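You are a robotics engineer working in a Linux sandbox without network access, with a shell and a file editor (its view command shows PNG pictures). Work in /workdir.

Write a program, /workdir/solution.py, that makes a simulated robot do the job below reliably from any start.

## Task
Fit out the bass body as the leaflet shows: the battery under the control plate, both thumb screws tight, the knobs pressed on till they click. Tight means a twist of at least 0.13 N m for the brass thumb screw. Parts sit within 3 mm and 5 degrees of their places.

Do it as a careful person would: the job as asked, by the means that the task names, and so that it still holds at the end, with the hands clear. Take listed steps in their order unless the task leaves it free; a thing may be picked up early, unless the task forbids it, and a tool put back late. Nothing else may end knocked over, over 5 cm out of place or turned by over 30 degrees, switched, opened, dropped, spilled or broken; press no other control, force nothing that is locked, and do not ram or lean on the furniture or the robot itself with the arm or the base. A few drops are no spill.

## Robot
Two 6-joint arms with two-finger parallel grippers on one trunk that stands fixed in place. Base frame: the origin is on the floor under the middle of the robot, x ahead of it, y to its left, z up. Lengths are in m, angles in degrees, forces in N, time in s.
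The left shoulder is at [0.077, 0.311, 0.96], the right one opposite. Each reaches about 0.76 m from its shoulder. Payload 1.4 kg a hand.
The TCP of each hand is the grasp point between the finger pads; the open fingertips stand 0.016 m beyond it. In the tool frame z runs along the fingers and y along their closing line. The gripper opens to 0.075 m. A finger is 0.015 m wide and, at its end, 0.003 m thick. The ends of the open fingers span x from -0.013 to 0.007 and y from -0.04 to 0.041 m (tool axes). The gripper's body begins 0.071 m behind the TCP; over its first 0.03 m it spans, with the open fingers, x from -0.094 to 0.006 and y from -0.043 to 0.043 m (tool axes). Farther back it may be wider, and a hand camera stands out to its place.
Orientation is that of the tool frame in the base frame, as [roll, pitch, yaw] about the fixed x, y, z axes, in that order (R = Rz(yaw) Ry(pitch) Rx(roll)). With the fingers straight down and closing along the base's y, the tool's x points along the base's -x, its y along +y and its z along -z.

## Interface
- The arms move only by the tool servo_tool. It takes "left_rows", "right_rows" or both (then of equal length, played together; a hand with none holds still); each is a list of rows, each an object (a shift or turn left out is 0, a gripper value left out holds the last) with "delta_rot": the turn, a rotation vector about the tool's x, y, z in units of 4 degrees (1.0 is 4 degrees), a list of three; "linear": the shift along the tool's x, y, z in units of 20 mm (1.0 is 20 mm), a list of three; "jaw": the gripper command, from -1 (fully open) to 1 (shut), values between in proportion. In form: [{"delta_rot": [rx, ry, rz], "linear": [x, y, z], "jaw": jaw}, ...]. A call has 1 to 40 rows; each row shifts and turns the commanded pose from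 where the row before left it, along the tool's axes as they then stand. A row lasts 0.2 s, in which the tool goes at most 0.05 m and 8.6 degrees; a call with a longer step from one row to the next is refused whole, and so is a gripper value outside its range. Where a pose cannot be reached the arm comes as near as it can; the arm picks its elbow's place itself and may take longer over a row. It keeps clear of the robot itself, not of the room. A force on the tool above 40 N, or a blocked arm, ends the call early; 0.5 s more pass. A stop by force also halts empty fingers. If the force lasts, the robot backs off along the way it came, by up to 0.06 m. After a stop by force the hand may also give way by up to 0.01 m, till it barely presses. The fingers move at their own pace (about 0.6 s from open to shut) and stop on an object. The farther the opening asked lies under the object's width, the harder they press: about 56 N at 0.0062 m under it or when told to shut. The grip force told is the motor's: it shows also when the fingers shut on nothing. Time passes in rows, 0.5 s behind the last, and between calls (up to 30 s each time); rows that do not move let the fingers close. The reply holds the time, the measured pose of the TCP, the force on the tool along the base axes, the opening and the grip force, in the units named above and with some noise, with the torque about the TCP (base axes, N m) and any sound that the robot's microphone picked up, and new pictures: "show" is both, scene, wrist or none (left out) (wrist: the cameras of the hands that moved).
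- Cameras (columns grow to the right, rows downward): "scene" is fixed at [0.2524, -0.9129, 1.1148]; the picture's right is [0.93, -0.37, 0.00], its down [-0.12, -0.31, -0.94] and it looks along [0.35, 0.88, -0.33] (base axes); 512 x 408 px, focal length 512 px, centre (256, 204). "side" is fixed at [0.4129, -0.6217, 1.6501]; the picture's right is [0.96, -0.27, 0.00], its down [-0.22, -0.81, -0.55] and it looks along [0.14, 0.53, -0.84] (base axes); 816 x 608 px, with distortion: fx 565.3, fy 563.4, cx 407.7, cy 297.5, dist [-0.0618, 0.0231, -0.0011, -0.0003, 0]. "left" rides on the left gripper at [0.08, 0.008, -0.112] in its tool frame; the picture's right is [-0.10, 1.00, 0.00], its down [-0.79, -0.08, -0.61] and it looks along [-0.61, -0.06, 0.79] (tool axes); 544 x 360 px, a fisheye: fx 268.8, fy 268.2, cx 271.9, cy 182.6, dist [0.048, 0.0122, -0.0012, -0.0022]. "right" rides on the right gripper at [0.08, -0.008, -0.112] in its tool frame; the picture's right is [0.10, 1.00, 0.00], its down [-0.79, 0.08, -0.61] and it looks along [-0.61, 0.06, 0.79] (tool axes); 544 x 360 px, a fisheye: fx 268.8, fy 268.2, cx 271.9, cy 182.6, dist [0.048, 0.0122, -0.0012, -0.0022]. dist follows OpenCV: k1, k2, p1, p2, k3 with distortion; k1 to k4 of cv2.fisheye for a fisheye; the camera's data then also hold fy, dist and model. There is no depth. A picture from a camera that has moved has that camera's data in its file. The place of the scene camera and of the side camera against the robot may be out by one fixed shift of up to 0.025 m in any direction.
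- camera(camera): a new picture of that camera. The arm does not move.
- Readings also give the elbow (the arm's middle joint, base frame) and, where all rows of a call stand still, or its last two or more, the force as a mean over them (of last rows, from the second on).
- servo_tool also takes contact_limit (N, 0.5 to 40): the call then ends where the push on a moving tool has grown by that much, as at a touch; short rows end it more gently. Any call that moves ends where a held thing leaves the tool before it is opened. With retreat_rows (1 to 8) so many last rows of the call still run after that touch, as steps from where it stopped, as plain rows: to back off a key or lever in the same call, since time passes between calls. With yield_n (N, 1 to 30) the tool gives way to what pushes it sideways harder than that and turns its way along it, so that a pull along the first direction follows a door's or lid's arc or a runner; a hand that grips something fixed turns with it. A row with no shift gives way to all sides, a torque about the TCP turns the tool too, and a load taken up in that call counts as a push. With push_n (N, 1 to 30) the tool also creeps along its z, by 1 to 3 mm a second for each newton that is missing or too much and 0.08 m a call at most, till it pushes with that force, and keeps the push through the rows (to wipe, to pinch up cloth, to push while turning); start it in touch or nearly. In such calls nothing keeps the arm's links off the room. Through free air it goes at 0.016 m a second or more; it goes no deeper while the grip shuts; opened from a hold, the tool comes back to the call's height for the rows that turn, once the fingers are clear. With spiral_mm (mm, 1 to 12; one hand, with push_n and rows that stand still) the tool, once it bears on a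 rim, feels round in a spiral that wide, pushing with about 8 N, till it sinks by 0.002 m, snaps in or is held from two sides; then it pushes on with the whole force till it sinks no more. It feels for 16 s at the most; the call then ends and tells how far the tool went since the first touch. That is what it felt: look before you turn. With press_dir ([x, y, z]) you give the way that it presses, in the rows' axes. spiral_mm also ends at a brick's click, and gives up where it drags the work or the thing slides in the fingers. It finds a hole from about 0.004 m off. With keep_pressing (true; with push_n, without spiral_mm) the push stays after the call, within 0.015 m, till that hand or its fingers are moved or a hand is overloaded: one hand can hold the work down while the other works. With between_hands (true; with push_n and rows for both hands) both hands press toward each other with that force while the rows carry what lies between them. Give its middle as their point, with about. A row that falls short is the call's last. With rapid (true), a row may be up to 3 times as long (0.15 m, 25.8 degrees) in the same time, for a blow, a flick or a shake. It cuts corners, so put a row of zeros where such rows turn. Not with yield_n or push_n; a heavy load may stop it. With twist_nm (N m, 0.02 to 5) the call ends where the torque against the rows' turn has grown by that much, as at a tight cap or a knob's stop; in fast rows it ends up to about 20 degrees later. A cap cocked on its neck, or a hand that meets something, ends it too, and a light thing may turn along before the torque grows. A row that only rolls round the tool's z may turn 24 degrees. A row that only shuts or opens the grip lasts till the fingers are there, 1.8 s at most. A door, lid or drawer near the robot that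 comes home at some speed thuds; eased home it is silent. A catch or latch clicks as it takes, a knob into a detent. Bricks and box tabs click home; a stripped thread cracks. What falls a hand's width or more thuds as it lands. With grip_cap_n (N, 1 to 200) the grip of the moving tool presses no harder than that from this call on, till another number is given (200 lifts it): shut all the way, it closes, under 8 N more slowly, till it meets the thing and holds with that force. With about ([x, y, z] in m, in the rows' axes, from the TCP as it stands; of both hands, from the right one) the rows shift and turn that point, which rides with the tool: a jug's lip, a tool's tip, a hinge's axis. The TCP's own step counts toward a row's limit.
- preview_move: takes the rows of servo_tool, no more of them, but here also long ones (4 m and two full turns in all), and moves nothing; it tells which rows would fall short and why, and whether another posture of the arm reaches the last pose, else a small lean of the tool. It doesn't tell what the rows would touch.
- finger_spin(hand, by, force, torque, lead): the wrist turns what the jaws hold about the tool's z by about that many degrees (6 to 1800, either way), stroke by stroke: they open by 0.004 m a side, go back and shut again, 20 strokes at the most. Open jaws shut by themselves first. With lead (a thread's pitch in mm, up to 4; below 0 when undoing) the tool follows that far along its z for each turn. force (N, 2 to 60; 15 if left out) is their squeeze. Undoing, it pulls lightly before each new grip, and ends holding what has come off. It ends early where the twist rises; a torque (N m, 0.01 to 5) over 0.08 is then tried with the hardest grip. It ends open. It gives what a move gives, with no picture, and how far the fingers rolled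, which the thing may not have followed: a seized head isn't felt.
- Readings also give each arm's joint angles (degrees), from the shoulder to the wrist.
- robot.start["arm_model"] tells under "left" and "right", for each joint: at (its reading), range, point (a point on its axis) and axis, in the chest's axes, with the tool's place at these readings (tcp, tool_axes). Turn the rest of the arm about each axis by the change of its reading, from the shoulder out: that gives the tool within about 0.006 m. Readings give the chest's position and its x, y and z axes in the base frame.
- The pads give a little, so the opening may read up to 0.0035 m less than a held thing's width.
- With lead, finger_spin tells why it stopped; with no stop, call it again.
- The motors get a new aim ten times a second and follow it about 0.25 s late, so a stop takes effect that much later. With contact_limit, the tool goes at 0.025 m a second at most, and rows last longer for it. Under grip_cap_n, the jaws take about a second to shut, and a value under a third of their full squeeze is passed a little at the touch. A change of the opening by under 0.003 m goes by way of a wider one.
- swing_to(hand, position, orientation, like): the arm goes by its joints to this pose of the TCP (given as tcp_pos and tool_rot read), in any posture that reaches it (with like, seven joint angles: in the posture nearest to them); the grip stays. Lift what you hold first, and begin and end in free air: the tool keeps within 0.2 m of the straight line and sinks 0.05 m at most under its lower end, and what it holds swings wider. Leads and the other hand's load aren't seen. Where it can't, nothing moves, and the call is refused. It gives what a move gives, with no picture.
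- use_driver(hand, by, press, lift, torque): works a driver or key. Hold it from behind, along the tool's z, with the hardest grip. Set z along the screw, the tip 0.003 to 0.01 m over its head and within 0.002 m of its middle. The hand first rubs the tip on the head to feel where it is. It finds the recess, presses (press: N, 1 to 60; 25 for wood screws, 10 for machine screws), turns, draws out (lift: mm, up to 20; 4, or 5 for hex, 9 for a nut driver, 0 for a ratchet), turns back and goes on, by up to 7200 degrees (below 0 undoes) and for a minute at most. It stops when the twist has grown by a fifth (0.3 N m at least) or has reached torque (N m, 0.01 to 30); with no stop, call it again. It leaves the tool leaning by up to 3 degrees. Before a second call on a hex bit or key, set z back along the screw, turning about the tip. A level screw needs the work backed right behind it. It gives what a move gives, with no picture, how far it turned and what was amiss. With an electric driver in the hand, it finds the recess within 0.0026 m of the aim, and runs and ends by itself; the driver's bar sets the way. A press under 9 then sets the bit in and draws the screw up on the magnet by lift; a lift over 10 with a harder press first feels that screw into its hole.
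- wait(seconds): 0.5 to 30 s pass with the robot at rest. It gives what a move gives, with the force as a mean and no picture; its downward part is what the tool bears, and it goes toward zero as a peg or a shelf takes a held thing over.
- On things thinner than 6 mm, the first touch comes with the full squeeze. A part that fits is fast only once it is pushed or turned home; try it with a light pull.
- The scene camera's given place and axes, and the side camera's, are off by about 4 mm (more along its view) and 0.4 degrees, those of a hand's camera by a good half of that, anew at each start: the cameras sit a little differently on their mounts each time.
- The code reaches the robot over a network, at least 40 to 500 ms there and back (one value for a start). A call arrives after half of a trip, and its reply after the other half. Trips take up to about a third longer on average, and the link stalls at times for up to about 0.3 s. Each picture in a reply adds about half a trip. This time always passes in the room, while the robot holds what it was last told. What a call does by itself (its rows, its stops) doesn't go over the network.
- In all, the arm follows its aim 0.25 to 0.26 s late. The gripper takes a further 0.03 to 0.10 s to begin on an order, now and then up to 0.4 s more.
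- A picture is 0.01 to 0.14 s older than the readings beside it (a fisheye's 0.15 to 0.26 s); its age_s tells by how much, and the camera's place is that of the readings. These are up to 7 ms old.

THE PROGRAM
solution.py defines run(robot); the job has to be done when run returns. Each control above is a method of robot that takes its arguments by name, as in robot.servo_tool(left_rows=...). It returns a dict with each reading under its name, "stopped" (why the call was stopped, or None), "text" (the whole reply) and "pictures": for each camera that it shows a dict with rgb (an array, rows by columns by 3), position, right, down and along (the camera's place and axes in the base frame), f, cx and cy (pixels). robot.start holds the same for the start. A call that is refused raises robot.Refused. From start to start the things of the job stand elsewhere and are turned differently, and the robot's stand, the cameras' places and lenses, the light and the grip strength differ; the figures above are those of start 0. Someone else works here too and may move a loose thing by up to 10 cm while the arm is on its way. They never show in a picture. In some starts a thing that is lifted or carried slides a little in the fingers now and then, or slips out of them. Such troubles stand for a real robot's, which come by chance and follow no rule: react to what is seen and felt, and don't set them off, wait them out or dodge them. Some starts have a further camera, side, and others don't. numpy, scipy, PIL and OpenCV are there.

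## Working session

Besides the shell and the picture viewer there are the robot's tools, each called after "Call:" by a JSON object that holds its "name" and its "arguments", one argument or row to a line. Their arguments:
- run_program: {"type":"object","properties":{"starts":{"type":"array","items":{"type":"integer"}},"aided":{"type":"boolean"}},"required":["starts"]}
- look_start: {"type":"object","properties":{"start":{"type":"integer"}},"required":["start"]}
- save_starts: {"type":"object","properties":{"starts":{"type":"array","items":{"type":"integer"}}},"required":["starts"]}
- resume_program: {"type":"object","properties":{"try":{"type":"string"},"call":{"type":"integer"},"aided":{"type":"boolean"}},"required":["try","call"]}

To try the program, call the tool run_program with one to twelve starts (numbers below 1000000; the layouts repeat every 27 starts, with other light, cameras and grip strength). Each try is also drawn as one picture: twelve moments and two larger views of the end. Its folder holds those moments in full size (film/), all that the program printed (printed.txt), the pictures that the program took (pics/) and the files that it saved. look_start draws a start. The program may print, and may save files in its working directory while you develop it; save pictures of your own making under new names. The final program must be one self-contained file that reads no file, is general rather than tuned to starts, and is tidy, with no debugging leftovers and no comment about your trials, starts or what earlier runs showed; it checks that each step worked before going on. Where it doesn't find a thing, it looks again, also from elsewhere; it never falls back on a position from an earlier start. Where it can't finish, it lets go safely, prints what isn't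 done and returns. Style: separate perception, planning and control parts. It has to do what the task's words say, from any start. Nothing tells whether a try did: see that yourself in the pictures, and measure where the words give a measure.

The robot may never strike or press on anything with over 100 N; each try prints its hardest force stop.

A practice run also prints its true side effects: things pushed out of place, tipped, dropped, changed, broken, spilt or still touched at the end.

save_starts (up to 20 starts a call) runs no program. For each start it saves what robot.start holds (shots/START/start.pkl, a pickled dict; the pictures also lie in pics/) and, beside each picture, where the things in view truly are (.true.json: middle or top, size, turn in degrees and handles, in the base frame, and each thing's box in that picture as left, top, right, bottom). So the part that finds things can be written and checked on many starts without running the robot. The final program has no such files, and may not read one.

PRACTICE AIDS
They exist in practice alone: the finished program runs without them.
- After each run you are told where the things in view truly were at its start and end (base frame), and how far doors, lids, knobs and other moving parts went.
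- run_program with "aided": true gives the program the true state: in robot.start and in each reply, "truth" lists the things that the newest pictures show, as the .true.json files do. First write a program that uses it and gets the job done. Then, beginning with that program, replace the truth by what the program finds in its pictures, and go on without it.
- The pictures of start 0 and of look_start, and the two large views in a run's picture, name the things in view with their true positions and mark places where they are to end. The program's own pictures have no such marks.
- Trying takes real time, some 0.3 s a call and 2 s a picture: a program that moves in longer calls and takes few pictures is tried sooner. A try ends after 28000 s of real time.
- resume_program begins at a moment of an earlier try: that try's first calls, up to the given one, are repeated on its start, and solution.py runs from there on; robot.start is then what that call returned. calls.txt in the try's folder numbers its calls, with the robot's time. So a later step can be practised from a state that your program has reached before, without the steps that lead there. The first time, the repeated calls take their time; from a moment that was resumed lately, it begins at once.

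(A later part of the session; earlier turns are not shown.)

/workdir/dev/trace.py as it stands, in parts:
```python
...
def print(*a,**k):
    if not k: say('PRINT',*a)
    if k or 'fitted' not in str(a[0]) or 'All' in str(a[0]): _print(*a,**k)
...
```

```bash
cd /workdir && sed -n 520,1230p solution.py
```

```text
class Grid:
    """Square cells over the work area; rows go along y and columns along x."""

    def __init__(self, cell, low=(0.0, -0.8), high=(1.0, 0.8)):
        self.cell, self.low = cell, np.array(low)
        self.xy = np.stack(np.meshgrid(*(np.arange(a, b, cell) for a, b in zip(low, high))), -1)
        self.shape = self.xy.shape[:2]

    def at_height(self, height):
        return np.dstack([self.xy, np.broadcast_to(height, self.shape)])

    def fill(self, image, loop, value):
        return cv2.fillPoly(image, [np.int32((loop[:, :2] - self.low) / self.cell * 8)], value, shift=3)

    def mask(self, loops):
        image = np.zeros(self.shape, np.uint8)
        for loop in loops:
            self.fill(image, loop, 1)
        return image

    def look_up(self, image, points):
        cells = np.int32((points[..., :2] - self.low) / self.cell + 0.5)
        return image[np.clip(cells[..., 1], 0, self.shape[0] - 1), np.clip(cells[..., 0], 0, self.shape[1] - 1)]


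def warmth(rgb):
    return (rgb[..., 0] - rgb[..., 2]) / (rgb[..., 0] + rgb[..., 2] + 15)


def trace_sides(rectangle, spacing, inset):
    """A contour along a rectangle's sides, short of its corners, with the warmer colour outside."""
    contour = trace(rectangle, spacing) + np.eye(7)[6]
    return contour[norm(contour[:, None, :3] - rectangle).min(1) > inset]


class Fixture:
    """A large thing that seldom moves.  Its place is x, y and yaw."""

    height, place, found, missing = TABLE, np.zeros(3), False, True
    PATTERN_GRID = Grid(0.004, (-0.26, -0.26), (0.261, 0.261))
    SEARCH_GRID = Grid(0.004, (-0.1, -0.8), (1.15, 0.8))

    @property
    def pose(self):
        return level_pose(*self.place[:2], self.height, self.place[2])

    def search(self, view):
        """The place at which the fixture's pattern best matches the picture, seen as from above."""
        pixels = view.project(self.SEARCH_GRID.at_height(self.height))
        feature = self.feature(sample(view.rgb, pixels)) * sample(view.clear, pixels, cv2.INTER_NEAREST)
        matches = []
        for yaw in self.yaws:
            pattern = cv2.GaussianBlur(np.float32(self.pattern(turn(Z, yaw))), (0, 0), 1)
            _, score, _, corner = cv2.minMaxLoc(cv2.matchTemplate(np.float32(feature), pattern, cv2.TM_CCORR))
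            matches.append((score, *(self.SEARCH_GRID.xy[corner[::-1]] - self.PATTERN_GRID.low), yaw))
        return max(matches)[1:]


class Body(Fixture):
    height, yaws = BODY_TOP, range(-180, 180, 4)
    RIMS = np.vstack([trace_sides(rim, 0.004, 0.003) for rim in POCKETS + [CAVITY]])

    def contour(self, eye):
        return self.RIMS

    def feature(self, rgb):
        return np.clip((warmth(rgb) - 0.35) * 8, -1, 1)

    def pattern(self, pose):
        whole = self.PATTERN_GRID.mask([apply(pose, BODY_OUTLINE)])
        holes = self.PATTERN_GRID.mask([apply(pose, rim) for rim in POCKETS + [CAVITY, BRIDGE]])
        return cv2.erode(whole, disc(8)) - 3.0 * holes - 0.7 * (cv2.dilate(whole, disc(4)) - cv2.erode(whole, disc(2)))


class Tray(Fixture):
    yaws = range(-90, 90, 3)
    FELT, RIM = 0.005, 0.011

    def __init__(self, side, length, width, blocks=()):
        self.region = side * self.SEARCH_GRID.xy[..., 1] > 0        # the trays are too alike to be told apart otherwise
        self.inside, self.outside, self.blocks = oblong(length - 7, width - 7), oblong(length + 7, width + 7), blocks
        self.relief = [self.outside + self.RIM * Z, self.inside + self.FELT * Z, *blocks]
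        self.middle = trace_sides(oblong(length, width), 0.009, 0.012)

    def contour(self, eye):
        """The inner and outer edge of the moulded rim; which line of it shows depends on the side it is seen from."""
        points, tangents = self.middle[:, :3], self.middle[:, 3:6]
        outward = np.cross(tangents, Z)
        slope = (dot(eye - points, outward) / eye[2])[:, None]
        grazed = unit(outward - slope * Z)
        inner = np.where(slope > 0, 10.2 * Z - 1.14 * grazed, 5.4 * Z - 2.65 * grazed) - 1.96 * outward
        outer = np.where(slope > 0, 7.8 * Z + 1.19 * grazed, 10.2 * Z + 1.14 * grazed) + 1.96 * outward
        edges = np.r_[points + MM * inner, points + MM * outer]
        return np.c_[edges, np.r_[tangents, -tangents], np.ones(len(edges))]

    def feature(self, rgb):
        ridge = cv2.morphologyEx(rgb[..., 0] - rgb[..., 2], cv2.MORPH_TOPHAT, disc(3))
        return np.clip(ridge / (rgb[..., 0] + 25) * 8, 0, 1) * self.region

    def pattern(self, pose):
        rim = self.PATTERN_GRID.mask([apply(pose, self.outside)]) - self.PATTERN_GRID.mask([apply(pose, self.inside)])
        return rim - cv2.GaussianBlur(np.float32(rim), (0, 0), 3)


class Calibration:
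    """A Kalman filter over both arms' errors and the places of the fixtures."""

    def __init__(self, models, fixtures):
        self.models, self.fixtures = models, fixtures
        size = ArmModel.ERROR_MEAN.size
        self.state = np.r_[np.tile(ArmModel.ERROR_MEAN.ravel(), len(models)), np.zeros(3 * len(fixtures))]
        self.root = np.diag(np.r_[np.tile(ArmModel.ERROR_SPREAD.ravel(), len(models)), np.zeros(3 * len(fixtures))])
        self.span = {hand: slice(size * n, size * (n + 1)) for n, hand in enumerate(models)}
        self.span.update({fixture: slice(2 * size + 3 * n, 2 * size + 3 * n + 3) for n, fixture in enumerate(fixtures)})
        for hand, model in models.items():
            model.errors = self.state[self.span[hand]].reshape(-1, 6)
        for fixture in fixtures:
            fixture.place = self.state[self.span[fixture]]

    def loosen(self, owner, spread):
        noise = np.zeros((len(self.state), np.size(spread)))
        noise[self.span[owner]] = np.diag(np.ravel(spread))
        self.root = np.linalg.qr(np.c_[self.root, noise].T, mode="r").T

    def note_travel(self, hand, degrees):
        """Forgets the slack of the joints that have moved."""
        keep = np.ones_like(ArmModel.ERROR_MEAN)
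        keep[ArmModel.SLACK] = 0.9 * np.exp(-np.abs(degrees) / (1, 10, 10, 10, 10, 10))
        self.state[self.span[hand]] *= keep.ravel()
        self.root[self.span[hand]] *= keep.reshape(-1, 1)
        self.loosen(hand, np.sqrt(1 - keep ** 2) * ArmModel.ERROR_SPREAD + 0.01 * ArmModel.ERROR_SPREAD)

    def camera_rates(self, hand, joints, mount):
        """The camera's twist for a unit of each entry of the state."""
        model, rates = self.models[hand], np.zeros((6, len(self.state)))
        pose = model.true_pose(joints) @ mount
        varied = model.true_pose(joints, model.errors + 1e-5 * np.eye(model.errors.size).reshape(-1, 6, 6)) @ mount
        rates[:, self.span[hand]] = np.transpose([twist_between(pose, other) for other in varied]) / 1e-5
        return rates

    def anchor(self, fixture, view, camera_rates):
        """Puts a fixture where the picture shows it: unsure by as much as the camera's pose."""
        fixture.place[:] = fixture.search(view)
        ray = fixture.pose[:3, 3] - view.eye
        moves = camera_rates[:3] + np.cross(camera_rates[3:].T, ray).T
        level = moves[:2] - np.outer(ray[:2] / ray[2], moves[2])
        carry = np.eye(len(self.state))
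        carry[self.span[fixture]] = np.r_[level, np.degrees(camera_rates[5:])]
        self.root = carry @ self.root

    def update(self, view, hand, joints, mount, clear, newcomer=None):
        """Corrects the state and the view's pose by the fixtures' edges, which are looked for in the mask clear.

        A fixture whose edges are missing is tried nearby, and then searched for as a newcomer is.  A new place is
        taken only if the picture bears it out."""
        known = [fixture for fixture in self.fixtures if fixture.found]
        before = self.state.copy(), self.root, view.pose
        support = self.correct(view, hand, joints, mount, clear, known) if known else {}
        after = self.state.copy(), self.root, view.pose
        for fixture, on_edge in support.items():
            if len(on_edge) >= 25:
                fixture.missing = on_edge.mean() < 0.35
        missing = [fixture for fixture in known if fixture.missing]
        for anew, fixture in [*itertools.product((False, True), missing)] + [(True, newcomer)] * bool(newcomer):
            self.state[:], self.root, view.pose = before
            old_place = fixture.place.copy()
            if anew:
                self.anchor(fixture, view, self.camera_rates(hand, joints, mount))
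            self.loosen(fixture, (0.0055, 0.0055, 2.5))
            trial = self.correct(view, hand, joints, mount, clear, dict.fromkeys(known + [fixture]))
            needed = max(0.65 * len(trial[fixture]), 0.52 * len(fixture.contour(Z)) if anew else 20)
            gain = sum(map(np.sum, trial.values())) - sum(map(np.sum, support.values()))
            leap = fixture.found * norm((fixture.place - old_place)[:2])
            if trial[fixture].sum() > needed and gain > needed / 2 and leap < 0.2:
                fixture.found, fixture.missing = True, False
                return
        self.state[:], self.root, view.pose = after

    def correct(self, view, hand, joints, mount, clear, fixtures):
        """One step of the filter.  Returned is, for each fixture, whether each of its points in view is on an edge."""
        start, camera_rates, counts = self.state.copy(), self.camera_rates(hand, joints, mount), {}

        def settle(values):
            self.state[:] = start + self.root @ values
            view.pose = self.models[hand].true_pose(joints) @ mount

        def observe(values, reach):
            settle(values)
            profiles, all_rates = [], []
            for fixture in fixtures:
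                contour = carry_contour(fixture.pose, fixture.contour(apply(invert(fixture.pose), view.eye)))
                seen, strength, rates = view.edges(contour, reach, clear)
                rows = -twist_rates(contour[seen, :3], rates, view.eye) @ camera_rates
                own = twist_rates(contour[seen, :3], rates, fixture.pose[:3, 3])
                rows[:, self.span[fixture]] = own[:, (0, 1, 5)] * (1, 1, np.radians(1))
                counts[fixture] = len(rows)
                profiles.append(strength)
                all_rates.append(rows @ self.root)
            return np.vstack(profiles), np.vstack(all_rates)

        values, root, on_edge = align(observe, len(self.state))
        settle(values)
        self.root = self.root @ root
        return dict(zip(counts, np.split(on_edge, np.cumsum(list(counts.values())))))


def measure_mount(view, gap):
    """The camera's pose in the tool's frame, from the fingers in a picture whose view has the nominal one."""
    contour = np.array([np.r_[a + share * (b - a), unit(b - a), 0] for line in FINGER_LINES
                        for side in both_fingers(line, gap) for a, b in zip(side, side[1:])
                        for share in (0.1, 0.3, 0.5, 0.7, 0.9)])
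    nominal, spread = view.pose, np.array([0.0022, 0.0018, 0.0022, 0.003, 0.003, 0.003])

    def observe(values, reach):
        view.pose = nudge(nominal, values * spread)
        seen, strength, rates = view.edges(contour, reach, view.clear)
        return strength, -twist_rates(contour[seen, :3], rates, view.eye) * spread

    return nudge(nominal, align(observe, 6)[0] * spread)


# ======================================================================================================
# Perception: the parts
# ======================================================================================================

SURE_ENOUGH, STILL_THERE = 0.66, 0.5        # how like a part a picture must be to find it, and to keep it
CLEARLY = 0.2                               # how much more like it at another pose, to take that one


def behind(faces, points, eye):
    """Whether a convex piece, given by its faces, hides each point from the eye."""
    depth, rate = points @ faces[:, :3].T + faces[:, 3] + 0.3 * MM, (eye - points) @ faces[:, :3].T
    crossing = -depth / np.where(rate == 0, 1e-12, rate)
    return np.where(rate < 0, crossing, 0).max(1) < np.where(rate < 0, 1, crossing).min(1)


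def part_lines(kind, pose, eye):
    """The contours of a part that this eye can see: the outline of its main piece, and its details."""
    eye = apply(invert(pose), eye)
    spacing = max(norm(eye) / 100, kind.radius / 20)
    loops = [silhouette(piece, eye) for piece in kind.pieces] + kind.marks
    outline, *details = [trace(loop, spacing, 6) for loop in loops]
    details = np.vstack([outline[:0]] + details)
    return carry_contour(pose, outline), carry_contour(pose, details[~behind(kind.faces, details[:, :3], eye)])


def fit_part(kind, guess, views, freedom):
    """The pose that lays a part's lines on the edges in some views.  Each row of freedom is a twist by which the
    guess may well be out."""
    def observe(values, reach):
        pose, profiles, all_rates = nudge(guess, values @ freedom), [], []
        for view in views:
            contour = np.vstack(part_lines(kind, pose, view.eye))
            seen, strength, rates = view.edges(contour, reach, view.clear)
            profiles.append(strength)
            all_rates.append(twist_rates(contour[seen, :3], rates, pose[:3, 3]) @ freedom.T)
        return np.vstack(profiles), np.vstack(all_rates)

    return nudge(guess, align(observe, len(freedom))[0] @ freedom)


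def leeway(level, height, tilt, yaw):
    """The freedom of a part that stands on something, from spreads in mm and degrees."""
    return np.diag(np.r_[MM * np.array([level, level, height]), np.radians([tilt, tilt, yaw])])


def ramp(values, zero, one):
    return np.clip((values - zero) / (one - zero), 0, 1)


def local_median(values, mask):
    coarse = np.uint8(np.clip(128 + 100 * values * mask, 0, 255))[::4, ::4]
    return cv2.resize(np.float32(cv2.medianBlur(coarse, 31)), values.shape[::-1]) / 100 - 1.28


def colour_maps(rgb, grey, table, felt):
    """How well each pixel has each colour, from 0 to 255.  grey is the table's colour; table and felt are masks."""
    red, green, blue = cv2.split(np.log((cv2.GaussianBlur(rgb, (0, 0), 0.7) + 6) / (grey + 6)))
    warm, purple, yellow = red - blue, red + blue - 2 * green, green - blue
    light = green - felt * (np.median(green[felt > 0]) if felt.any() else 0)
    light -= local_median(light, table | felt)
    tint, deep = yellow - local_median(yellow, table), purple - 0.3 * warm
    deep -= np.median(deep[felt > 0]) if felt.sum() > 500 else 0.05
    dark = light - 1.2 * felt * np.clip(warm + 0.3, -0.1, 0.25)
    tests = {"brass": [(-purple - np.maximum(0.6 * warm - 0.25, 0.16), -0.04, 0.04), (yellow, 0.22, 0.34)],
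             "cream": [(tint + 0.15 * light, 0.03, 0.11), (warm, 0.55, 0.42), (purple, 0.0, -0.04)],
             "rosewood": [(purple + 0.25 * warm, 0.05, 0.13), (abs(warm - 0.48), 0.43, 0.28), (light, 0.1, -0.25)],
             "blue": [(deep, 0.09, 0.2), (warm, -0.15, -0.35)],
             "black": [(dark, -0.45, -0.9), (abs(warm), 0.55, 0.4), (yellow, 0.25, 0.15)],
< truncated lines 291-448 >
...ound's height at a pixel."""
    view, parts = views[-1], []
    for colour, shares in view.colours.items():
        alike = [kind for kind in kinds if kind.colour == colour]
        blobs = cv2.morphologyEx((shares > 127) & view.ground & region, cv2.MORPH_OPEN, disc(2))
        feature = np.float32(shares / 127 - 0.9)
        feature = np.where(view.ground, feature, np.minimum(feature, 0.2) * view.clear)
        for _ in range(10 * bool(alike)):
            count, labels, stats, middles = cv2.connectedComponentsWithStats(blobs)
            sizes = stats[1:, 4] * (norm(view.on_level(middles[1:], TABLE) - view.eye) / view.focal[0]) ** 2
            sizes[sizes > 12 * max(kind.radius for kind in alike) ** 2] = 0
            if count < 2 or sizes.max() < 0.35 * min(kind.radius for kind in alike) ** 2:
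                break
            blob = 1 + np.argmax(sizes)
            part = best_part(guesses_at(alike, view, feature, middles[blob], level_at(middles[blob])), views)
            spent = labels == blob
            if part and part.score > SURE_ENOUGH:
                parts.append(part)
                spent = view.paint([silhouette(apply(part.pose, part.kind.corners), view.eye)], 3) > 0
                feature[spent] = -0.3
            blobs[spent] = 0
    return parts


# ======================================================================================================
# Perception: what is known of the world
# ======================================================================================================

def read_tool(reply, hand):
    return make_pose(Rotation.from_euler("xyz", reply[f"{hand}_tool_rot"], degrees=True).as_matrix(),
                     reply[f"{hand}_tcp_pos"])


def read_camera(picture):
    axes = Rotation.from_matrix(np.c_[picture["right"], picture["down"], picture["along"]])
    return make_pose(axes.as_matrix(), picture["position"])


class World:
    MAP = Grid(0.002)

    def __init__(self, start):
        self.models = {hand: ArmModel(hand) for hand in HANDS}
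        self.body, self.trays = Body(), {"left": Tray(1, 265.7, 165.1), "right": Tray(-1, 306, 185.1, TRAY_BLOCKS)}
        self.calibration = Calibration(self.models, [self.body, *self.trays.values()])
        self.mounts, self.greys, self.parts, self.mishaps = {}, {}, [], []
        self.bare = np.zeros(self.MAP.shape, bool)      # where the ground has been seen to be bare
        self.middle = np.array([0.53, 0.0, TABLE])      # of the work area; it is put under the body once that is seen
        for hand in HANDS:
            picture = start["pictures"][hand]
            nominal = invert(read_tool(start, hand)) @ read_camera(picture)
            self.mounts[hand] = measure_mount(View(picture, nominal), FULL_GAP)

    def loose(self, kind):
        return [part for part in self.parts if part.kind is kind and part.seat is None]

    def seated(self, kind):
        return [part for part in self.parts if part.kind is kind and part.seat is not None]

    def free_seats(self, kind):
        """The farthest comes first."""
        free = set(range(len(kind.seats))) - {part.seat for part in self.seated(kind)}
        return sorted(free, key=lambda seat: -self.models[kind.side].span(self.seat_pose(kind, seat)[:3, 3]))

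    def seat_pose(self, kind, seat):
        """Where a part belongs; the screws and the knobs go by the plate as it was last seen."""
        pose = self.body.pose @ shift(*(MM * np.array(kind.seats[seat])))
        for plate in self.seated(PLATE) if kind in (SCREW, KNOB) else ():
            pose = plate.pose @ invert(self.seat_pose(PLATE, 0)) @ pose
        return pose

    def is_on_body(self, part):
        return self.MAP.look_up(self.MAP.mask([apply(self.body.pose, BODY_OUTLINE)]), part.pose[:3, 3]) > 0

    def work_area(self):
        return self.MAP.mask([self.middle + WORK_AREA]) > 0

    def heights(self, parts=()):
        """A map of the heights of the furniture, the body and these parts."""
        loops = []
        for tray in self.trays.values():
            loops += [apply(tray.pose, loop) for loop in tray.relief if tray.found]
        if self.body.found:
            loops += [apply(self.body.pose, loop) for loop in [BODY_OUTLINE] + BODY_RELIEF]
            loops += [self.middle + loop for loop in BACKDROP]
        heights = np.full(self.MAP.shape, TABLE if self.body.found else BODY_TOP + 0.02, np.float32)
        for loop in loops:
            self.MAP.fill(heights, loop, loop[0, 2])
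        for part in parts:
            for piece in part.pieces:
                outline = silhouette(piece, piece[0] + 10 * Z)
                heights = np.maximum(heights, self.MAP.fill(np.zeros_like(heights), outline, piece[:, 2].max()))
        return heights

    def take_in(self, hand, picture, joints, gap, load=()):
        """Calibrates an arm by its camera's picture, and returns the view.  load: the pieces that the hand holds."""
        tool = self.models[hand].true_pose(joints)
        view = View(picture, tool @ self.mounts[hand])
        robot = [apply(tool, piece) for piece in both_fingers(FINGER, gap) + [FINGER_RAIL]]
        view.clear &= ~view.paint([silhouette(piece, view.eye) for piece in robot], 3)
        if view.eye[2] > SLAB_TOP[0, 2]:
            view.clear &= ~view.paint([subdivide(SLAB_TOP - depth * Z, 8) for depth in (0, 0.025, 0.05)], 3)
        pieces = [apply(tool, piece) for piece in load] + [piece for part in self.parts for piece in part.pieces]
        clear = view.clear & ~view.paint([silhouette(piece, view.eye) for piece in pieces], 2)
        newcomer = next((fixture for fixture in (self.body, self.trays[hand]) if not fixture.found), None)
        with self.body_moving():
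            self.calibration.update(view, hand, joints, self.mounts[hand], clear, newcomer)
        if newcomer is self.body and self.body.found:
            self.middle = np.r_[apply(self.body.pose, BODY_MIDDLE)[:2], TABLE]
        if self.body.found:
            view.body = view.paint([apply(self.body.pose, BODY_OUTLINE) - depth * Z for depth in (0.005, 0.02)])
            if not self.seated(PLATE):
                view.body &= ~view.paint([apply(self.body.pose, CAVITY)])
        self.read_colours(hand, view)
        return view

    @contextlib.contextmanager
    def body_moving(self):
        """Takes the seated parts along with a change of the body's place."""
        before = self.body.pose
        yield
        for part in self.parts:
            if part.seat is not None:
                part.pose = self.body.pose @ invert(before) @ part.pose

    def read_colours(self, hand, view):
        """Gives a view its maps of colours, and a mask of where bare table or felt would be seen."""
        table = view.paint([subdivide(self.middle + TABLE_TOP, 6)], 3)
        body = view.paint([apply(self.body.pose, BODY_OUTLINE) - depth * Z for depth in (0.003, 0.02, 0.038)], 2)
        wood, felt = np.zeros_like(table), np.zeros_like(table)
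        for tray in self.trays.values():
            if tray.found:
                low, high = (view.paint([apply(tray.pose, tray.inside) + z * Z]) for z in (Tray.FELT, Tray.RIM))
                felt |= cv2.erode(low & high, disc(1))
                wood |= view.paint([apply(tray.pose, tray.outside) + z * Z for z in (0, Tray.RIM)], 1) & ~felt
                wood |= view.paint([apply(tray.pose, top * (1, 1, z)) for top in tray.blocks for z in (0.4, 0.7, 1)], 1)
        view.ground = view.clear & table & ~body & ~wood
        bare = view.ground & ~felt
        if bare.sum() > 8000 or hand not in self.greys:
            self.greys[hand] = np.median(view.rgb[bare > 0 if bare.any() else view.clear > 0], 0)
        view.colours = colour_maps(view.rgb, self.greys[hand], bare, view.ground & felt)
        if not self.seated(PLATE):
            view.colours["black"][view.paint([apply(self.body.pose, CAVITY)], 2) > 0] = 0

    def count_body_as_ground(self, view, heights):
        """Lets parts be found on the body's face, the bridge and the plate, and keeps the varnish apart from brass."""
        top = cv2.erode(np.uint8((heights > BODY_TOP - MM) & (heights < BRIDGE_TOP + MM)), disc(2))
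        top = self.MAP.look_up(top, view.on_level(np.dstack(np.indices(view.clear.shape)[::-1]), BODY_TOP))
        view.ground |= top & view.clear
        view.colours["plain"] |= 255 * top
        view.colours["brass"] = np.minimum(view.colours["brass"], 255 - view.body * view.colours["orange"])

    def notice(self, views, side, expected=()):
        """Brings the loose parts and the bare ground up to date with the last of some views.  It looks on one side
        of the body for the kinds that are laid out there; or, with no side, on the whole table for all kinds, and on
        the body for those that are lost."""
        view, heights = views[-1], self.heights([part for part in self.parts if part.seat is not None])
        ground = view.on_level(np.dstack(np.indices(view.clear.shape)[::-1]), TABLE)
        region = np.uint8(norm(ground - view.eye) < 0.42)
        plain = region & view.ground & (view.colours["plain"] > 127)
        self.bare |= sample(plain, view.project(self.MAP.at_height(TABLE)), cv2.INTER_NEAREST) > 0
        if side:
            region &= (ground[..., 1] - self.body.place[1]) * (1 if side == "left" else -1) > -0.04
        else:
            self.count_body_as_ground(view, heights)

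        def level_at(pixel):
            if view.body[tuple(np.int32(pixel[::-1]))]:
                return np.clip(self.MAP.look_up(heights, view.on_level(pixel, BODY_TOP + 0.013)), BODY_TOP, BRIDGE_TOP)
            return min(self.MAP.look_up(heights, view.on_level(pixel, TABLE + 0.013)), TABLE + Tray.FELT)

        def belied(part):
            pixel = view.project(part.pose[None, None, :3, 3])
            in_view, score = likeness(part.kind, fit_part(part.kind, part.pose, [view], leeway(2, 0.5, 1, 4)), view)
            return sample(region & view.ground, pixel, cv2.INTER_NEAREST).any() and in_view > 0.85 and score < 0.35

        kinds = [kind for kind in KINDS if side in (None, kind.side) and self.free_seats(kind)]
        lost = [kind for kind in kinds if not side and len(self.loose(kind)) < len(self.free_seats(kind))]
        found, work_area = coloured_parts(kinds, views, level_at, region & ~view.body), self.work_area()
        found += coloured_parts(lost, views, level_at, region & view.body)
        if PLATE in kinds:
            guesses = plate_guesses(view, region & self.MAP.look_up(work_area, ground) & ~view.body, TABLE + 0.02)
            guesses += plate_guesses(view, view.body, BODY_TOP + 0.007) if PLATE in lost else []
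            found.append(best_part(guesses, views))
        found += [best_part([(part.kind, part.pose)], views) for part in expected]
        for part in found:
            part.score -= 0.2 * (not self.MAP.look_up(work_area, part.pose[:3, 3]))
        found = [part for part in found if part.score > SURE_ENOUGH]
        for part in found:
            part.score -= 0.6 * norm(part.pose[:3, 3] - view.eye)
        self.parts = [old for old in self.parts if old.seat is not None or old.kind not in kinds or not belied(old)]
        for part in found:
            self.admit(part)

    def admit(self, part):
        """Notes a part that has been seen, unless a likelier one is known in its place."""
        underneath = self.seated(BATTERY) + self.seated(PLATE)
        rivals = [old for old in self.parts
                  if old not in underneath and (part.overlaps(old) or part.kind is old.kind is PLATE)]
        if all(old.seat is None and part.score > old.score - 0.05 * (old.kind is part.kind) for old in rivals):
            self.parts = [old for old in self.parts if old not in rivals] + [part]

    def suppose_fallen(self, kind, pose):
        """Takes a part that was lost at a pose right over a free seat to lie in it, until that has been looked at."""
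        homes = (self.seat_pose(kind, seat) for seat in self.free_seats(kind))
        self.parts += [Part(kind, home) for home in homes if norm((home - pose)[:2, 3]) < 9 * MM]

    def examine(self, part, views, side):
        """Finds a loose part anew in some close views, and returns it as it is found there; or None."""
        kind, point = part.kind, part.pose[:3, 3]

        def successor():
            return next((new for new in self.loose(kind) if norm(new.pose[:3, 3] - point) < kind.radius + 0.01), None)

        self.parts.remove(part)
        for first in range(len(views)):
            self.notice(views[first:] + views[:first], side, [part])
        found = successor()
        if kind is PLATE or not views:
            return found
        if found:
            found.pose, _ = better_fit(kind, found.pose, views, leeway(1, 0.5, 0.5, 2), leeway(2, 3, 9, 3))
        if not found or self.is_on_body(found):
            leaning = leaning_part(found or part, views)
            if leaning.score > (appraise(kind, found.pose, views) + 0.02 if found else SURE_ENOUGH):
                self.admit(leaning)
        return successor()

    def confirm(self, part, view):
        """Corrects a loose part's pose by a close view.  Returns whether it is still there."""
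        pose = fit_part(part.kind, part.pose, [view], leeway(1.6, 0.5, 0.5, 2.5))
        in_view, score = likeness(part.kind, pose, view)
        if score > STILL_THERE:
            part.pose = pose
        return score > STILL_THERE or not in_view

    def confirm_seat(self, part, seat, view):
        """Corrects the pose of a part let go in a seat.  Returns whether it sits there, the right way round."""
        kind, home = part.kind, self.seat_pose(part.kind, seat)
        pose, strayed = better_fit(kind, home, [view], leeway(0.9, 0.7, 1, 1.5), leeway(3, 3, 8, 5))
        in_view, score = likeness(kind, pose, view)
        if kind.period == 360 and likeness(kind, pose @ turn(Z, 180), view)[1] > score + CLEARLY:
            pose, strayed = pose @ turn(Z, 180), True
        elif in_view and score < (SURE_ENOUGH if kind.radius > 0.02 else STILL_THERE):
            return False
        part.pose = pose if strayed else home
        return not strayed

    def doubt_fixtures(self):
        """Allows for the body or a tray having been pushed a little."""
        self.calibration.loosen(self.body, (1.5 * MM, 1.5 * MM, 0.5))
        for tray in self.trays.values():
            self.calibration.loosen(tray, (3 * MM, 3 * MM, 1.0))

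    def sight_plate(self, view):
        """Corrects the pose of the plate, which has some play in its seat, unless the view only grazes it."""
        for plate in self.seated(PLATE):
            if unit(view.eye - plate.pose[:3, 3])[2] > 0.4:
                freedoms = leeway(1.2, 0.01, 0.01, 0.5), leeway(4, 0.01, 0.01, 2)
                plate.pose, _ = better_fit(PLATE, self.seat_pose(PLATE, 0), [view], *freedoms)


# ======================================================================================================
# Planning
```

```bash
cd /workdir && cat src/60_control.py src/65_skills.py
```

```text
# ======================================================================================================
# Control: moving an arm
# ======================================================================================================

STANDSTILL = np.zeros((1, 3))       # a path that leads nowhere


class Setback(Exception):
    """A step didn't work out; it can be tried anew."""


def eased(count):
    """Shares of a way, one for each row, that start and end gently."""
    return 0.5 - 0.5 * np.cos(np.pi * np.arange(1, count + 1) / count)[:, None]


def rows_between(first, second):
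    """The rows that take the commanded pose from one pose to another."""
    distance, degrees = gap_between(first, second)
    shares = np.linspace(0, 1, 2 + int(max(distance / 0.048, degrees / 8.3)))
    poses = nudge(first, shares[:, None] * twist_between(first, second))
    return [{"linear": (step[:3, 3] / 0.02).tolist(),
             "delta_rot": (Rotation.from_matrix(step[:3, :3]).as_rotvec(degrees=True) / 4).tolist()}
            for step in invert(poses[:-1]) @ poses[1:]]


class Arm:
    """Moves one arm's tool to poses in the world.

    The soft joints come to rest off their aim, so the aim is kept beyond the goal by a twist, the trim."""

    def __init__(self, robot, world, hand):
        self.robot, self.world, self.hand, self.model = robot, world, hand, world.models[hand]
        self.joints, self.travelled, self.clicked = np.zeros(6), np.zeros(6), False
        self.part = self.hold = None        # the part between the fingers, and its pose in the tool's frame
        self.note(robot.start)
        self.take_aim()

    @property
    def pose(self):
        return self.model.true_pose(self.joints)

    @property
    def gap(self):
        return self.reply[f"{self.hand}_finger_gap"]

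    @property
    def load(self):
        return Part(self.part.kind, self.hold).pieces if self.part else []

    def note(self, reply):
        joints = self.model.read_joints(read_tool(reply, self.hand))
        self.travelled = self.travelled + np.abs(joints - self.joints)
        self.reply, self.joints = reply, joints
        self.clicked |= "snap" in str(reply.get("heard"))

    def take_aim(self):
        """Makes the commanded pose, which the robot doesn't report, the present one."""
        self.aim, self.trim = self.joints, np.zeros(6)
        if "commanded pose is now the measured one" not in self.reply["text"]:
            with contextlib.suppress(self.robot.Refused):
                self.note(self.robot.swing_to(hand=self.hand, position=self.reply[f"{self.hand}_tcp_pos"],
                                              orientation=self.reply[f"{self.hand}_tool_rot"]))

    def play(self, aims, gap=None, gap_row=0, **options):
        """Commands these joint readings, one to a row, and from one of the rows on a gap between the fingers."""
        poses = self.model.read_pose(np.vstack([self.aim, aims]))
        rows = [row for pair in zip(poses, poses[1:]) for row in rows_between(*pair)]
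        if gap is not None:
            rows[gap_row]["jaw"] = float(1 - 2 * min(gap / FULL_GAP, 1))
        for first in range(0, len(rows), 40):
            self.note(self.robot.servo_tool(**{f"{self.hand}_rows": rows[first:first + 40]}, **options))
            stopped = self.reply["stopped"]
            if stopped or "out of reach" in self.reply["text"]:
                self.take_aim()
                self.world.doubt_fixtures()
                raise Setback(stopped or "the arm fell short of a pose")
        self.aim = aims[-1]

    def line(self, start, goals, speed):
        """The aims along straight lines from an aim through some poses."""
        aims = start[None]
        for goal in goals:
            origin = self.model.true_pose(aims[-1])
            twist = twist_between(origin, goal)
            count = int(1.5 + max(norm(twist[:3]) / (0.2 * speed), norm(twist[3:]) / 0.07))
            aims = np.vstack([aims, self.model.joints_for(nudge(origin, eased(count) * twist))])
        return aims[1:]

    def swing(self, start, goal):
        """The aims between two aims, with all joints turning evenly."""
        poses = self.model.read_pose(np.linspace(start, goal, 11))
        distance, degrees = 10 * np.max([gap_between(*pair) for pair in zip(poses, poses[1:])], 0)
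        return start + eased(int(1.5 + max(distance / 0.028, degrees / 4.8, 18 * np.sqrt(distance)))) * (goal - start)

    def travel(self, goal, gap=None):
        """Goes up, across over all obstacles, and down to a pose.  The fingers move only once they are up."""
        from_start, (*from_goal, over_goal) = Planner(self.world).route(self.hand, self.pose, goal, self.load)
        up = self.line(self.aim, from_start, 0.08)
        across = self.swing(up[-1], self.model.joints_for(over_goal))
        self.play(np.vstack([up, across, self.line(across[-1], [*from_goal, goal], 0.06)]), gap, len(up))
        self.trim = np.clip(0.7 * twist_between(self.pose, goal), -0.01, 0.01)

    def move(self, goal, speed=0.04):
        """Goes straight to a pose, and returns the twist that is still missing."""
        self.play(self.line(self.aim, [nudge(goal, self.trim)], speed))
        return twist_between(self.pose, goal)

    def follow(self, poses):
        self.play(self.model.joints_for(shift(*self.trim[:3]) @ poses))

    def press(self, goal, force, path=STANDSTILL):
        """Exerts a force at a pose, and on a path of shifts from it.  Simply aiming beyond what the tool touches would
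        push it aslant, since the joints give unequally."""
        poses = nudge(goal, self.trim + np.pad(path, ((0, 0), (0, 3))))
        aims = self.model.pressing(self.model.joints_for(poses), force)
        self.play(np.vstack([self.aim + eased(5) * (aims[0] - self.aim), aims[1:]]))

    def descend(self, goal, height, aside, above=1.5 * MM, rounds=2):
        """Comes down to a pose from a height over it, and returns the twist that is still missing.  It goes by steps
        and trims the aim after each, since the joints' friction then keeps its sign; and anew if it ends too far
        aside or above."""
        for again in range(rounds):
            if again:
                self.move(raised(goal, height + 6 * MM))
            for share in (0.7, 0.42, 0.2, 0.0):
                missing = self.move(raised(goal, share * height))
                if missing[2] < -8 * MM:
                    break
                if share:
                    self.trim = np.clip(self.trim + 0.7 * missing, -0.015, 0.015)
            missing = twist_between(self.pose, goal)
            if norm(missing[:2]) < aside and abs(missing[2]) < above:
                break
        return missing

    def stay(self, gap=None, **options):
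        self.play(np.tile(self.aim, (2, 1)), gap, **options)

    def look(self):
        self.stay(show="wrist")
        self.world.calibration.note_travel(self.hand, self.travelled)
        self.travelled = np.zeros(6)
        return self.world.take_in(self.hand, self.reply["pictures"][self.hand], self.joints, self.gap, self.load)


# ======================================================================================================
# Control: handling the parts
# ======================================================================================================

class Worker(Arm):
    """An arm with the skills that the job needs.  Each raises a Setback if it finds that it hasn't worked."""

    GENTLE_GRIP, FIRM_GRIP, FULL_GRIP = 6, 46, 200      # N
    EMPTY = 0.45 * MM       # the most that the gap reads with nothing in it
    RUBBING = 1.7           # N on a part that feels for its seat
    TIGHT = 0.16            # N m on a thumb screw
    HARDEST_PUSH = 16       # N

    def park(self):
        side = np.sign(self.model.foot[1, 3])
        place = hand_pose((0.3, 0.5 * side, 0.93), 40 * side, 10)
        if gap_between(self.pose, place)[0] > 0.04:
            self.travel(place)

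    def look_at(self, point, distance, roll=0.0, tilt=-15.0):
        """A view of a point, or None if the camera can't get there."""
        tool = Planner(self.world).viewpoint(self.hand, np.array(point), distance, roll, tilt)
        if tool is None:
            return None
        with self.heading_for(tool):
            self.travel(tool, FULL_GAP)
        return self.look()

    @contextlib.contextmanager
    def heading_for(self, tool):
        """Lets later plans shun a tool pose if something goes wrong on the way to it or at it."""
        try:
            yield
        except Setback:
            self.world.mishaps.append(tool)
            raise

    def pick(self, part, transfer):
        gap = Planner(self.world, part).opening(self.hand, part.pose @ transfer.grasp, transfer.width)
        with self.heading_for(part.pose @ transfer.grasp):
            self.travel(raised(part.pose @ transfer.grasp, APPROACH), gap)
            if not self.world.confirm(part, self.look()):
                raise Setback("it is no longer where it was")
            try:
                self.part, self.hold = part, self.take_hold(part, transfer)
            except Setback:
                self.stay(gap)
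                raise
        self.world.parts.remove(part)
        if transfer.pinch:
            self.stay(0.0, grip_cap_n=self.FULL_GRIP)
            self.world.doubt_fixtures()

    def take_hold(self, part, transfer):
        """Lowers the fingers round a part, shuts them and lifts it.  Returns its likely pose in the tool's frame."""
        missing = self.descend(part.pose @ transfer.grasp, APPROACH, 2 * MM, rounds=3)
        if norm(missing[:3]) > 5 * MM:
            raise Setback("the fingers didn't get down beside it")
        self.stay(0.0, grip_cap_n=self.GENTLE_GRIP)
        planned = invert(transfer.grasp)
        hold = nudge(planned, twist_between(planned, invert(self.pose) @ part.pose) * (1, 0, 1, 0, 1, 0))
        if not transfer.pinch:
            self.stay(0.0, grip_cap_n=self.FULL_GRIP)
        holds = transfer.pinch or transfer.width - 4.5 * MM < self.gap < max(transfer.width + 1.5 * MM, 13 * MM)
        if not (holds and self.lift_off()):
            raise Setback("the fingers didn't get hold of it")
        return hold

    def lift_off(self):
        """Lifts the shut fingers a little, and returns whether they have come free with something between them."""
        start = self.pose
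        if self.move(raised(start, APPROACH))[2] > APPROACH - 3 * MM:
            self.move(start)
            return False
        return self.gap > self.EMPTY

    def check_grip(self):
        if self.gap < self.EMPTY:
            raise Setback("it has slipped out of the fingers")

    def release(self):
        """Opens the fingers and draws them up from the part, which then belongs to the world again."""
        part, part.pose = self.part, self.pose @ self.hold
        self.move(self.pose)
        self.stay(Planner(self.world).opening(self.hand, raised(self.pose, 2 * MM), self.gap + 1.5 * MM))
        self.part = None
        self.world.parts.append(part)
        self.move(raised(self.pose, APPROACH + 5 * MM))

    def set_down(self, place):
        """Sets the held part down, and returns whether it came as far down as the place is."""
        part, goal = self.part, place @ invert(self.hold)
        with self.heading_for(goal):
            self.travel(raised(goal, APPROACH))
        self.check_grip()
        self.descend(raised(goal, 4 * MM), APPROACH - 4 * MM, 3 * MM, rounds=1)
        self.move(raised(goal, -3 * MM), speed=0.02)
        self.release()
        x, y, z = part.pose[:3, 3]
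        part.pose = make_pose(place[:3, :3], (x, y, place[2, 3]))
        return z < place[2, 3] + 5 * MM

    def push(self, push):
        """Makes a push, and returns the level way that the fingertips have gone."""
        with self.heading_for(push.tool):
            self.travel(raised(push.tool, APPROACH), 0.0)
            self.look()
            self.descend(raised(push.tool, 3 * MM), APPROACH, 2 * MM)
            self.world.doubt_fixtures()
            with contextlib.suppress(Setback):      # a push that is stopped has still gone a part of its way
                self.draw_along(raised(push.tool, -push.press), push.way)
            gone = apply(self.pose, FINGERTIPS) - apply(push.tool, FINGERTIPS)
            self.trim = np.zeros(6)
            self.move(shift(*gone - 3 * MM * unit(push.way)) @ raised(push.tool, 5 * MM))
            self.move(raised(self.pose, APPROACH + 5 * MM))
        return gone * (1, 1, 0)

    def draw_along(self, start, way):
        """Goes along a level way against a load, pushing the harder the longer the tool trails."""
        force = np.zeros(3)
        for share in np.r_[np.linspace(0, 1, 2 + int(norm(way) / 0.012)), np.ones(8)]:
            goal = shift(*share * way) @ start
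            self.press(goal, force)
            missing = (goal - self.pose)[:3, 3] * (1, 1, 0)
            if share == 1 and missing @ unit(way) < 5 * MM:
                return
            force = force + 80 * missing
            force = unit(force) * min(norm(force), self.HARDEST_PUSH)

    def sight_hold(self, expected):
        """Measures the held part's pose in the fingers.  Returned is the pose to expect next, which is another one
        only if the part has slid."""
        view, tool = self.look(), self.pose
        self.check_grip()
        if self.world.body.missing:
            raise Setback("the body isn't where it was")
        self.world.sight_plate(view)
        freedoms = [leeway_in_hand(tool, *spreads) for spreads in ((1, 0.7), (3, 0.7), (3, 5))]
        pose, slid = better_fit(self.part.kind, tool @ expected, [view], *freedoms)
        self.hold = invert(tool) @ pose
        return self.hold if slid else expected

    def insert(self, transfer):
        """Lowers the held part into its seat, trying ever farther round the middle until it goes in."""
        part, kind, expected, pecks = self.part, self.part.kind, self.hold, Pecks(self.part.kind)
        in_seat = invert(self.world.seat_pose(kind, transfer.seat)) @ transfer.target
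        clear = (kind.entry + 3.5) * MM
        hover = max(clear + 0.016, BODY_TOP + 0.015 - apply(transfer.target, kind.corners)[:, 2].min())
        with self.heading_for(transfer.target @ transfer.grasp):
            self.travel(raised(transfer.target @ invert(self.hold), hover))
            for offset in pecks.offsets():
                expected = self.sight_hold(expected)
                goal = shift(*offset) @ self.world.seat_pose(kind, transfer.seat) @ in_seat @ invert(self.hold)
                self.descend(raised(goal, clear), hover - clear, 0.9 * MM, above=3 * MM)
                self.clicked = False
                if any(pecks.went_in(offset, miss) or self.clicked for miss in self.feel_about(goal, kind.entry * MM)):
                    break
                self.move(raised(goal, hover + 4 * MM))
            else:
                raise Setback("it doesn't go into its seat")
        self.press_home(goal, until_click=kind is KNOB)
        self.release()
        if kind is not KNOB:
            self.check_seat(part, transfer.seat)
        if kind is SCREW:
            self.tighten(part)
        part.seat = transfer.seat

    def check_seat(self, part, seat):
        """Looks at a part that has been let go in a seat, and again from higher up if the fingers hide it."""
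        view, home = self.look(), self.world.seat_pose(part.kind, seat)
        in_view, _ = likeness(part.kind, home, view)
        if not in_view:
            view = self.look_at(home[:3, 3], 0.18) or view
        if not self.world.confirm_seat(part, seat, view):
            raise Setback("it doesn't sit in its seat")

    def bear_down(self, goal, force, path=STANDSTILL):
        """Presses down over a pose, at the height where the tool stands.  Returns where it then is from the pose."""
        self.press(raised(goal, (self.pose - goal)[2, 3]), -force * Z, path)
        return (self.pose - goal)[:3, 3]

    def feel_about(self, goal, entry):
        """Comes down on the rim that lies by entry above a pose, and then, while it stands there, rubs round in growing
        circles, of which the joints' friction passes on only a part.  Gives where the tool is after each of these."""
        self.move(raised(goal, entry - 6 * MM), speed=0.016)
        for path in [STANDSTILL] + [circle(diameter)[::2] for diameter in (9, 13, 17, 20)]:
            yield (miss := self.bear_down(goal, self.RUBBING, path))
            if norm(miss[:2]) > 5 * MM or miss[2] > entry + 4.5 * MM:
                return

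    def press_home(self, goal, until_click):
        for force in (4, 7, 11, 16):
            self.bear_down(goal, force)
            if not until_click or self.clicked:
                return
        raise Setback("it doesn't click")

    def tighten(self, screw):
        """Runs a thumb screw down until it is tight.  If the fingers lose its head, they look for it and go on."""
        self.world.doubt_fixtures()
        for _ in range(5):
            try:
                if self.run_down(screw):
                    return
                break
            except Setback as setback:
                print(f"{SCREW.name}: {setback}")
            self.world.mishaps.append(self.pose)
            self.stay(SCREW_GAP)
            view = self.look_at(screw.pose[:3, 3], 0.18)
            if view and not self.world.confirm(screw, view):
                break
        raise Setback("it doesn't come tight")

    def run_down(self, screw):
        """Turns a thumb screw stroke by stroke, and returns whether it has come tight.  The pads then slip on its head,
        which limits the twist.  A first stroke in the air tells what the joints' friction adds to the reading."""
        stroke = Planner(self.world, screw).stroke(self.hand, screw.pose[:3, 3] + 7 * MM * Z)
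        if stroke is None:
            raise Setback("the hand can't turn it")
        over, tight = raised(stroke, STROKE_LIFT + 4 * MM), 0
        self.travel(over[0], SCREW_GAP)
        idle = np.mean(list(self.twists_along(over)))
        for _ in range(0, 6500, STROKE_STEP * (len(stroke) - 1)):
            self.follow(over[::-1])
            self.grip_head(stroke[0])
            for twist in self.twists_along(raised(stroke, -3 * MM)):
                tight = tight + 1 if twist > idle + self.TIGHT else 0
                if tight == 3:
                    break
            with contextlib.suppress(Setback):      # wound up by the twist, the wrist may be told short of its pose
                self.stay(SCREW_GAP)
            self.move(min(over, key=lambda pose: gap_between(pose, self.pose)[1]))
            if tight == 3:
                return True
        return False

    def twists_along(self, stroke):
        """Follows a stroke in short legs, and gives the torque about the vertical after each."""
        for leg in np.array_split(stroke[1:], round(len(stroke) / 3.4)):
            self.follow(leg)
            yield self.reply[f"{self.hand}_wrist_torque"][2]

    def grip_head(self, tool):
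        for _ in range(3):
            self.descend(tool, STROKE_LIFT, 2.5 * MM, above=2.5 * MM)
            self.stay(0.0, grip_cap_n=self.FIRM_GRIP)
            if abs(self.gap - 0.019) < 3 * MM:
                return
            self.stay(SCREW_GAP)
            self.move(raised(tool, STROKE_LIFT + 4 * MM))
        raise Setback("the fingers don't find its head")
```

```bash
cd /workdir && cat src/70_job.py
```

```text
# ======================================================================================================
# The job
# ======================================================================================================

class Lost(Exception):
    """A thing without which the job can't go on isn't to be found."""


class Job:
    # For the left hand: the point looked at, from the work area's middle; the camera's distance; its roll and tilt.
    SURVEY = [((-0.08, 0.0), 0.33, 0, 0), ((-0.11, 0.0), 0.25, -50, 0), ((-0.03, 0.15), 0.25, 40, 20),
              ((-0.03, 0.3), 0.3, 0, -15), ((-0.18, 0.3), 0.26, 60, -20), ((-0.23, 0.2), 0.27, 0, -15),
              ((0.16, 0.25), 0.27, 10, 25), ((0.04, 0.3), 0.25, -30, 25), ((-0.13, 0.45), 0.28, -40, -15)]
    NEEDS = {PLATE: BATTERY, SCREW: PLATE, KNOB: PLATE}
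    SETBACKS_ALLOWED = 11       # for one seat

    def __init__(self, robot):
        self.world = World(robot.start)
        self.workers = {hand: Worker(robot, self.world, hand) for hand in HANDS}
        self.last_seen = {}

    def worker(self, hand):
        """A hand's worker, with the other arm out of its way."""
        for other in self.workers.values():
            if other.hand != hand:
                other.park()
        return self.workers[hand]

    def nearest_hand(self, point):
        return min(HANDS, key=lambda hand: self.world.models[hand].span(point))

    def scan(self, hand, point, distance, roll, tilt, side):
        """Looks at a point of the table and notes the parts about it."""
        try:
            view = self.worker(hand).look_at((*point, TABLE + 0.02), distance, roll, tilt)
        except Setback as setback:
            print(f"a look was left out: {setback}")
            return
        if view and self.world.trays[hand].found:
            self.world.notice([view], side)

    def find_body(self, hand):
        """Looks down from high up for as long as the body is missing, and returns whether it has been found."""
        for offset in itertools.product((-0.11, -0.17, -0.03), (-0.05, -0.14, 0.05)):
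            if self.world.body.missing:
                self.scan(hand, self.world.middle[:2] + offset, 0.33, 0, 0, hand)
        return not self.world.body.missing

    def survey(self, hand):
        """Finds the body and the hand's tray, calibrates the arm against them, and notes the parts."""
        sign = 1 if hand == "left" else -1
        self.find_body(hand)
        for offset in ((0, 0), (0.07, -0.07), (-0.07, 0.07)):
            for point, distance, roll, tilt in self.SURVEY:
                place = self.world.middle[:2] + np.add(point, offset) * (1, sign)
                self.scan(hand, place, distance, sign * roll, tilt, hand)
            if self.find_body(hand) and self.world.trays[hand].found:
                return
        raise Lost(f"the {'body' if self.world.body.missing else hand + ' tray'} isn't to be found")

    def search(self, kind):
        """Looks over the table, from where such a part was last seen outward, until one turns up."""
        origin = self.last_seen.get(kind, self.world.trays[kind.side].pose)[:3, 3]
        points = self.world.middle + [(x, y, 0) for x in (-0.24, -0.05, 0.14) for y in np.arange(-0.48, 0.5, 0.16)]
        points = [origin] + sorted(points, key=lambda point: norm(point - origin))
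        for roll, side in ((30, kind.side), (-50, None), (70, None)):
            for point in points:
                if self.world.loose(kind):
                    return
                if side in (None, self.nearest_hand(point)):
                    self.scan(self.nearest_hand(point), point[:2], 0.26 if side else 0.2, roll, -15, side)

    def inspect(self, part):
        """Looks at a part closely from two sides, and returns it as it is found."""
        point, kind = part.pose[:3, 3], part.kind
        self.last_seen[kind] = part.pose
        worker = self.worker(self.nearest_hand(point))
        worker.take_aim()
        turn_about = 25 * np.sin(2.0 * len(self.world.mishaps))
        views = [view for roll, tilt in ((-25, -15), (20, 25))
                 if (view := worker.look_at(point, 0.175 + 0.5 * kind.radius, roll + turn_about, tilt))]
        is_astray = worker.hand != kind.side or self.world.is_on_body(part)
        found = self.world.examine(part, views, None if is_astray else kind.side)
        if not found:
            self.world.mishaps.append(worker.pose)
            raise Setback("it isn't where it was seen")
        return found

    def make_room(self, part, seat):
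        """Takes away the nearest other loose part, if one lies beside the seat that a part is meant for."""
        point = self.world.seat_pose(part.kind, seat)[:3, 3]
        others = {other: norm(other.pose[:3, 3] - point) for other in self.world.parts
                  if other.seat is None and other is not part and self.world.is_on_body(other)}
        if others:
            other, hand = self.inspect(min(others, key=others.get)), self.nearest_hand(point)
            if transfer := Planner(self.world, other).pinch(other, hand):
                self.worker(hand).pick(other, transfer)
                self.worker(hand).set_down(transfer.target)

    def bring_home(self, part, seat):
        """Brings a part to a seat, setting it down on the way where it needs another grasp."""
        for _ in range(8):
            planner, hand = Planner(self.world, part), self.nearest_hand(part.pose[:3, 3])
            if np.isinf(planner.seat_cost(part.kind, seat)):
                self.make_room(part, seat)
                raise Setback("no grasp suits its seat")
            transfer = planner.transfer(part, seat)
            if not transfer and (drag := planner.drag(part, hand)):
                part.pose = shift(*self.worker(drag.hand).push(drag)) @ part.pose
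                part = self.inspect(part)
                continue
            transfer = transfer or planner.pinch(part, hand)
            if not transfer:
                part.score -= 1
                raise Setback("no grasp brings it to its seat")
            worker = self.worker(transfer.hand)
            self.last_seen[part.kind] = part.pose
            worker.pick(part, transfer)
            if transfer.seat is not None:
                return worker.insert(transfer)
            if not worker.set_down(transfer.target) or transfer.pinch or part.kind is SCREW:
                part = self.inspect(part)
        raise Setback("it needs too many grasps")

    def let_go(self):
        """After a setback: sets down what a hand still holds, and frees the fingers."""
        for worker in self.workers.values():
            if worker.part and worker.gap < worker.EMPTY:
                self.world.suppose_fallen(worker.part.kind, worker.pose @ worker.hold)
                self.last_seen[worker.part.kind], worker.part = worker.pose, None
            for _ in range(3):
                if worker.part:
                    grasp, gap = invert(worker.hold), worker.gap + PICK_SPARE
                    place = Planner(self.world).place_for(worker.hand, worker.part, grasp, gap)
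                    with contextlib.suppress(Setback):
                        worker.set_down(worker.part.pose if place is None else place)

    def fit_one(self, kind):
        """Fills the next seat.  A part that lies on the body is taken first, and one that couldn't be grasped last.
        Else far parts go to far seats, since the hand must lean alike at both."""
        seat, seats, model = next_seat(self.world, kind), self.world.free_seats(kind), self.world.models[kind.side]
        parts = sorted(self.world.loose(kind), key=lambda part: -part.score)[:len(seats)]
        parts.sort(key=lambda part: -model.span(part.pose[:3, 3]))
        part = min(parts, key=lambda part: (-min(part.score, 0), not self.world.is_on_body(part),
                                            abs(parts.index(part) - seats.index(seat))))
        self.bring_home(self.inspect(part), seat)

    def fit_all(self, kind):
        setbacks = 0
        while self.world.free_seats(kind) and setbacks < self.SETBACKS_ALLOWED:
            self.search(kind)
            if not self.world.loose(kind):
                print(f"{kind.name}: none is to be found")
                return
            try:
                self.fit_one(kind)
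                print(f"{kind.name}: fitted")
                setbacks = 0
            except Setback as setback:
                print(f"{kind.name}: {setback}")
                setbacks += 1
                self.let_go()
                if setbacks % 3 == 0 or self.world.body.missing:
                    self.survey(kind.side)

    def slide_body(self, goal):
        """Slides the body along its own x until it is abreast of a point, and returns whether it got there."""
        for attempts_left in reversed(range(5)):
            distance = apply(invert(self.world.body.pose), goal)[0]
            push = attempts_left and abs(distance) > 0.02 and Planner(self.world).slide(distance)
            if not push:
                return abs(distance) < 0.03
            try:
                gone = self.worker(push.hand).push(push)
                with self.world.body_moving():
                    self.world.body.place[:2] += max(norm(gone) - POCKET_PLAY, 0) * unit(gone)[:2]
            except Setback as setback:
                print(f"body: {setback}")
            self.world.calibration.loosen(self.world.body, (3 * MM, 3 * MM, 1.5))
            for roll in (0, -30, 30):
                self.scan(push.hand, apply(self.world.body.pose, 0.04 * X)[:2], 0.3, roll, 0, push.hand)
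            if self.world.body.missing:
                self.survey(push.hand)

    def run(self):
        for hand in HANDS[::-1]:
            self.survey(hand)
        origin = self.world.body.pose
        self.slide_body(apply(origin, pull_needed(self.world) * X))
        for kind in KINDS:
            if kind not in self.NEEDS or not self.world.free_seats(self.NEEDS[kind]):
                self.fit_all(kind)
        if not self.slide_body(origin[:3, 3]):
            print("NOT DONE: the body isn't back in its place")


def run(robot):
    job = Job(robot)
    try:
        job.run()
    except (Lost, robot.Refused) as reason:
        print(f"The work ends early: {reason}")
        job.let_go()
    missing = [f"{len(seats)} x {kind.name}" for kind in KINDS if (seats := job.world.free_seats(kind))]
    print("NOT DONE: " + ", ".join(missing) if missing else "All parts are fitted.")
    for worker in job.workers.values():
        with contextlib.suppress(Setback):
            worker.park()
```

```bash
cd /workdir && grep -nE "open\(|pickle|truth|import time|os\.|TODO|debug|run 0|start [0-9]|layout" solution.py; python -c "import ast;ast.parse(open('solution.py').read());print('ok')"; python -m pyflakes solution.py 2>&1 | head; cmp solution.py dev/sol.py && echo same; md5sum solution.py
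```

```text
ok
python3.13: No module named pyflakes
same
761a68bdd9a1f3a92323425f450ad9f3  solution.py
```

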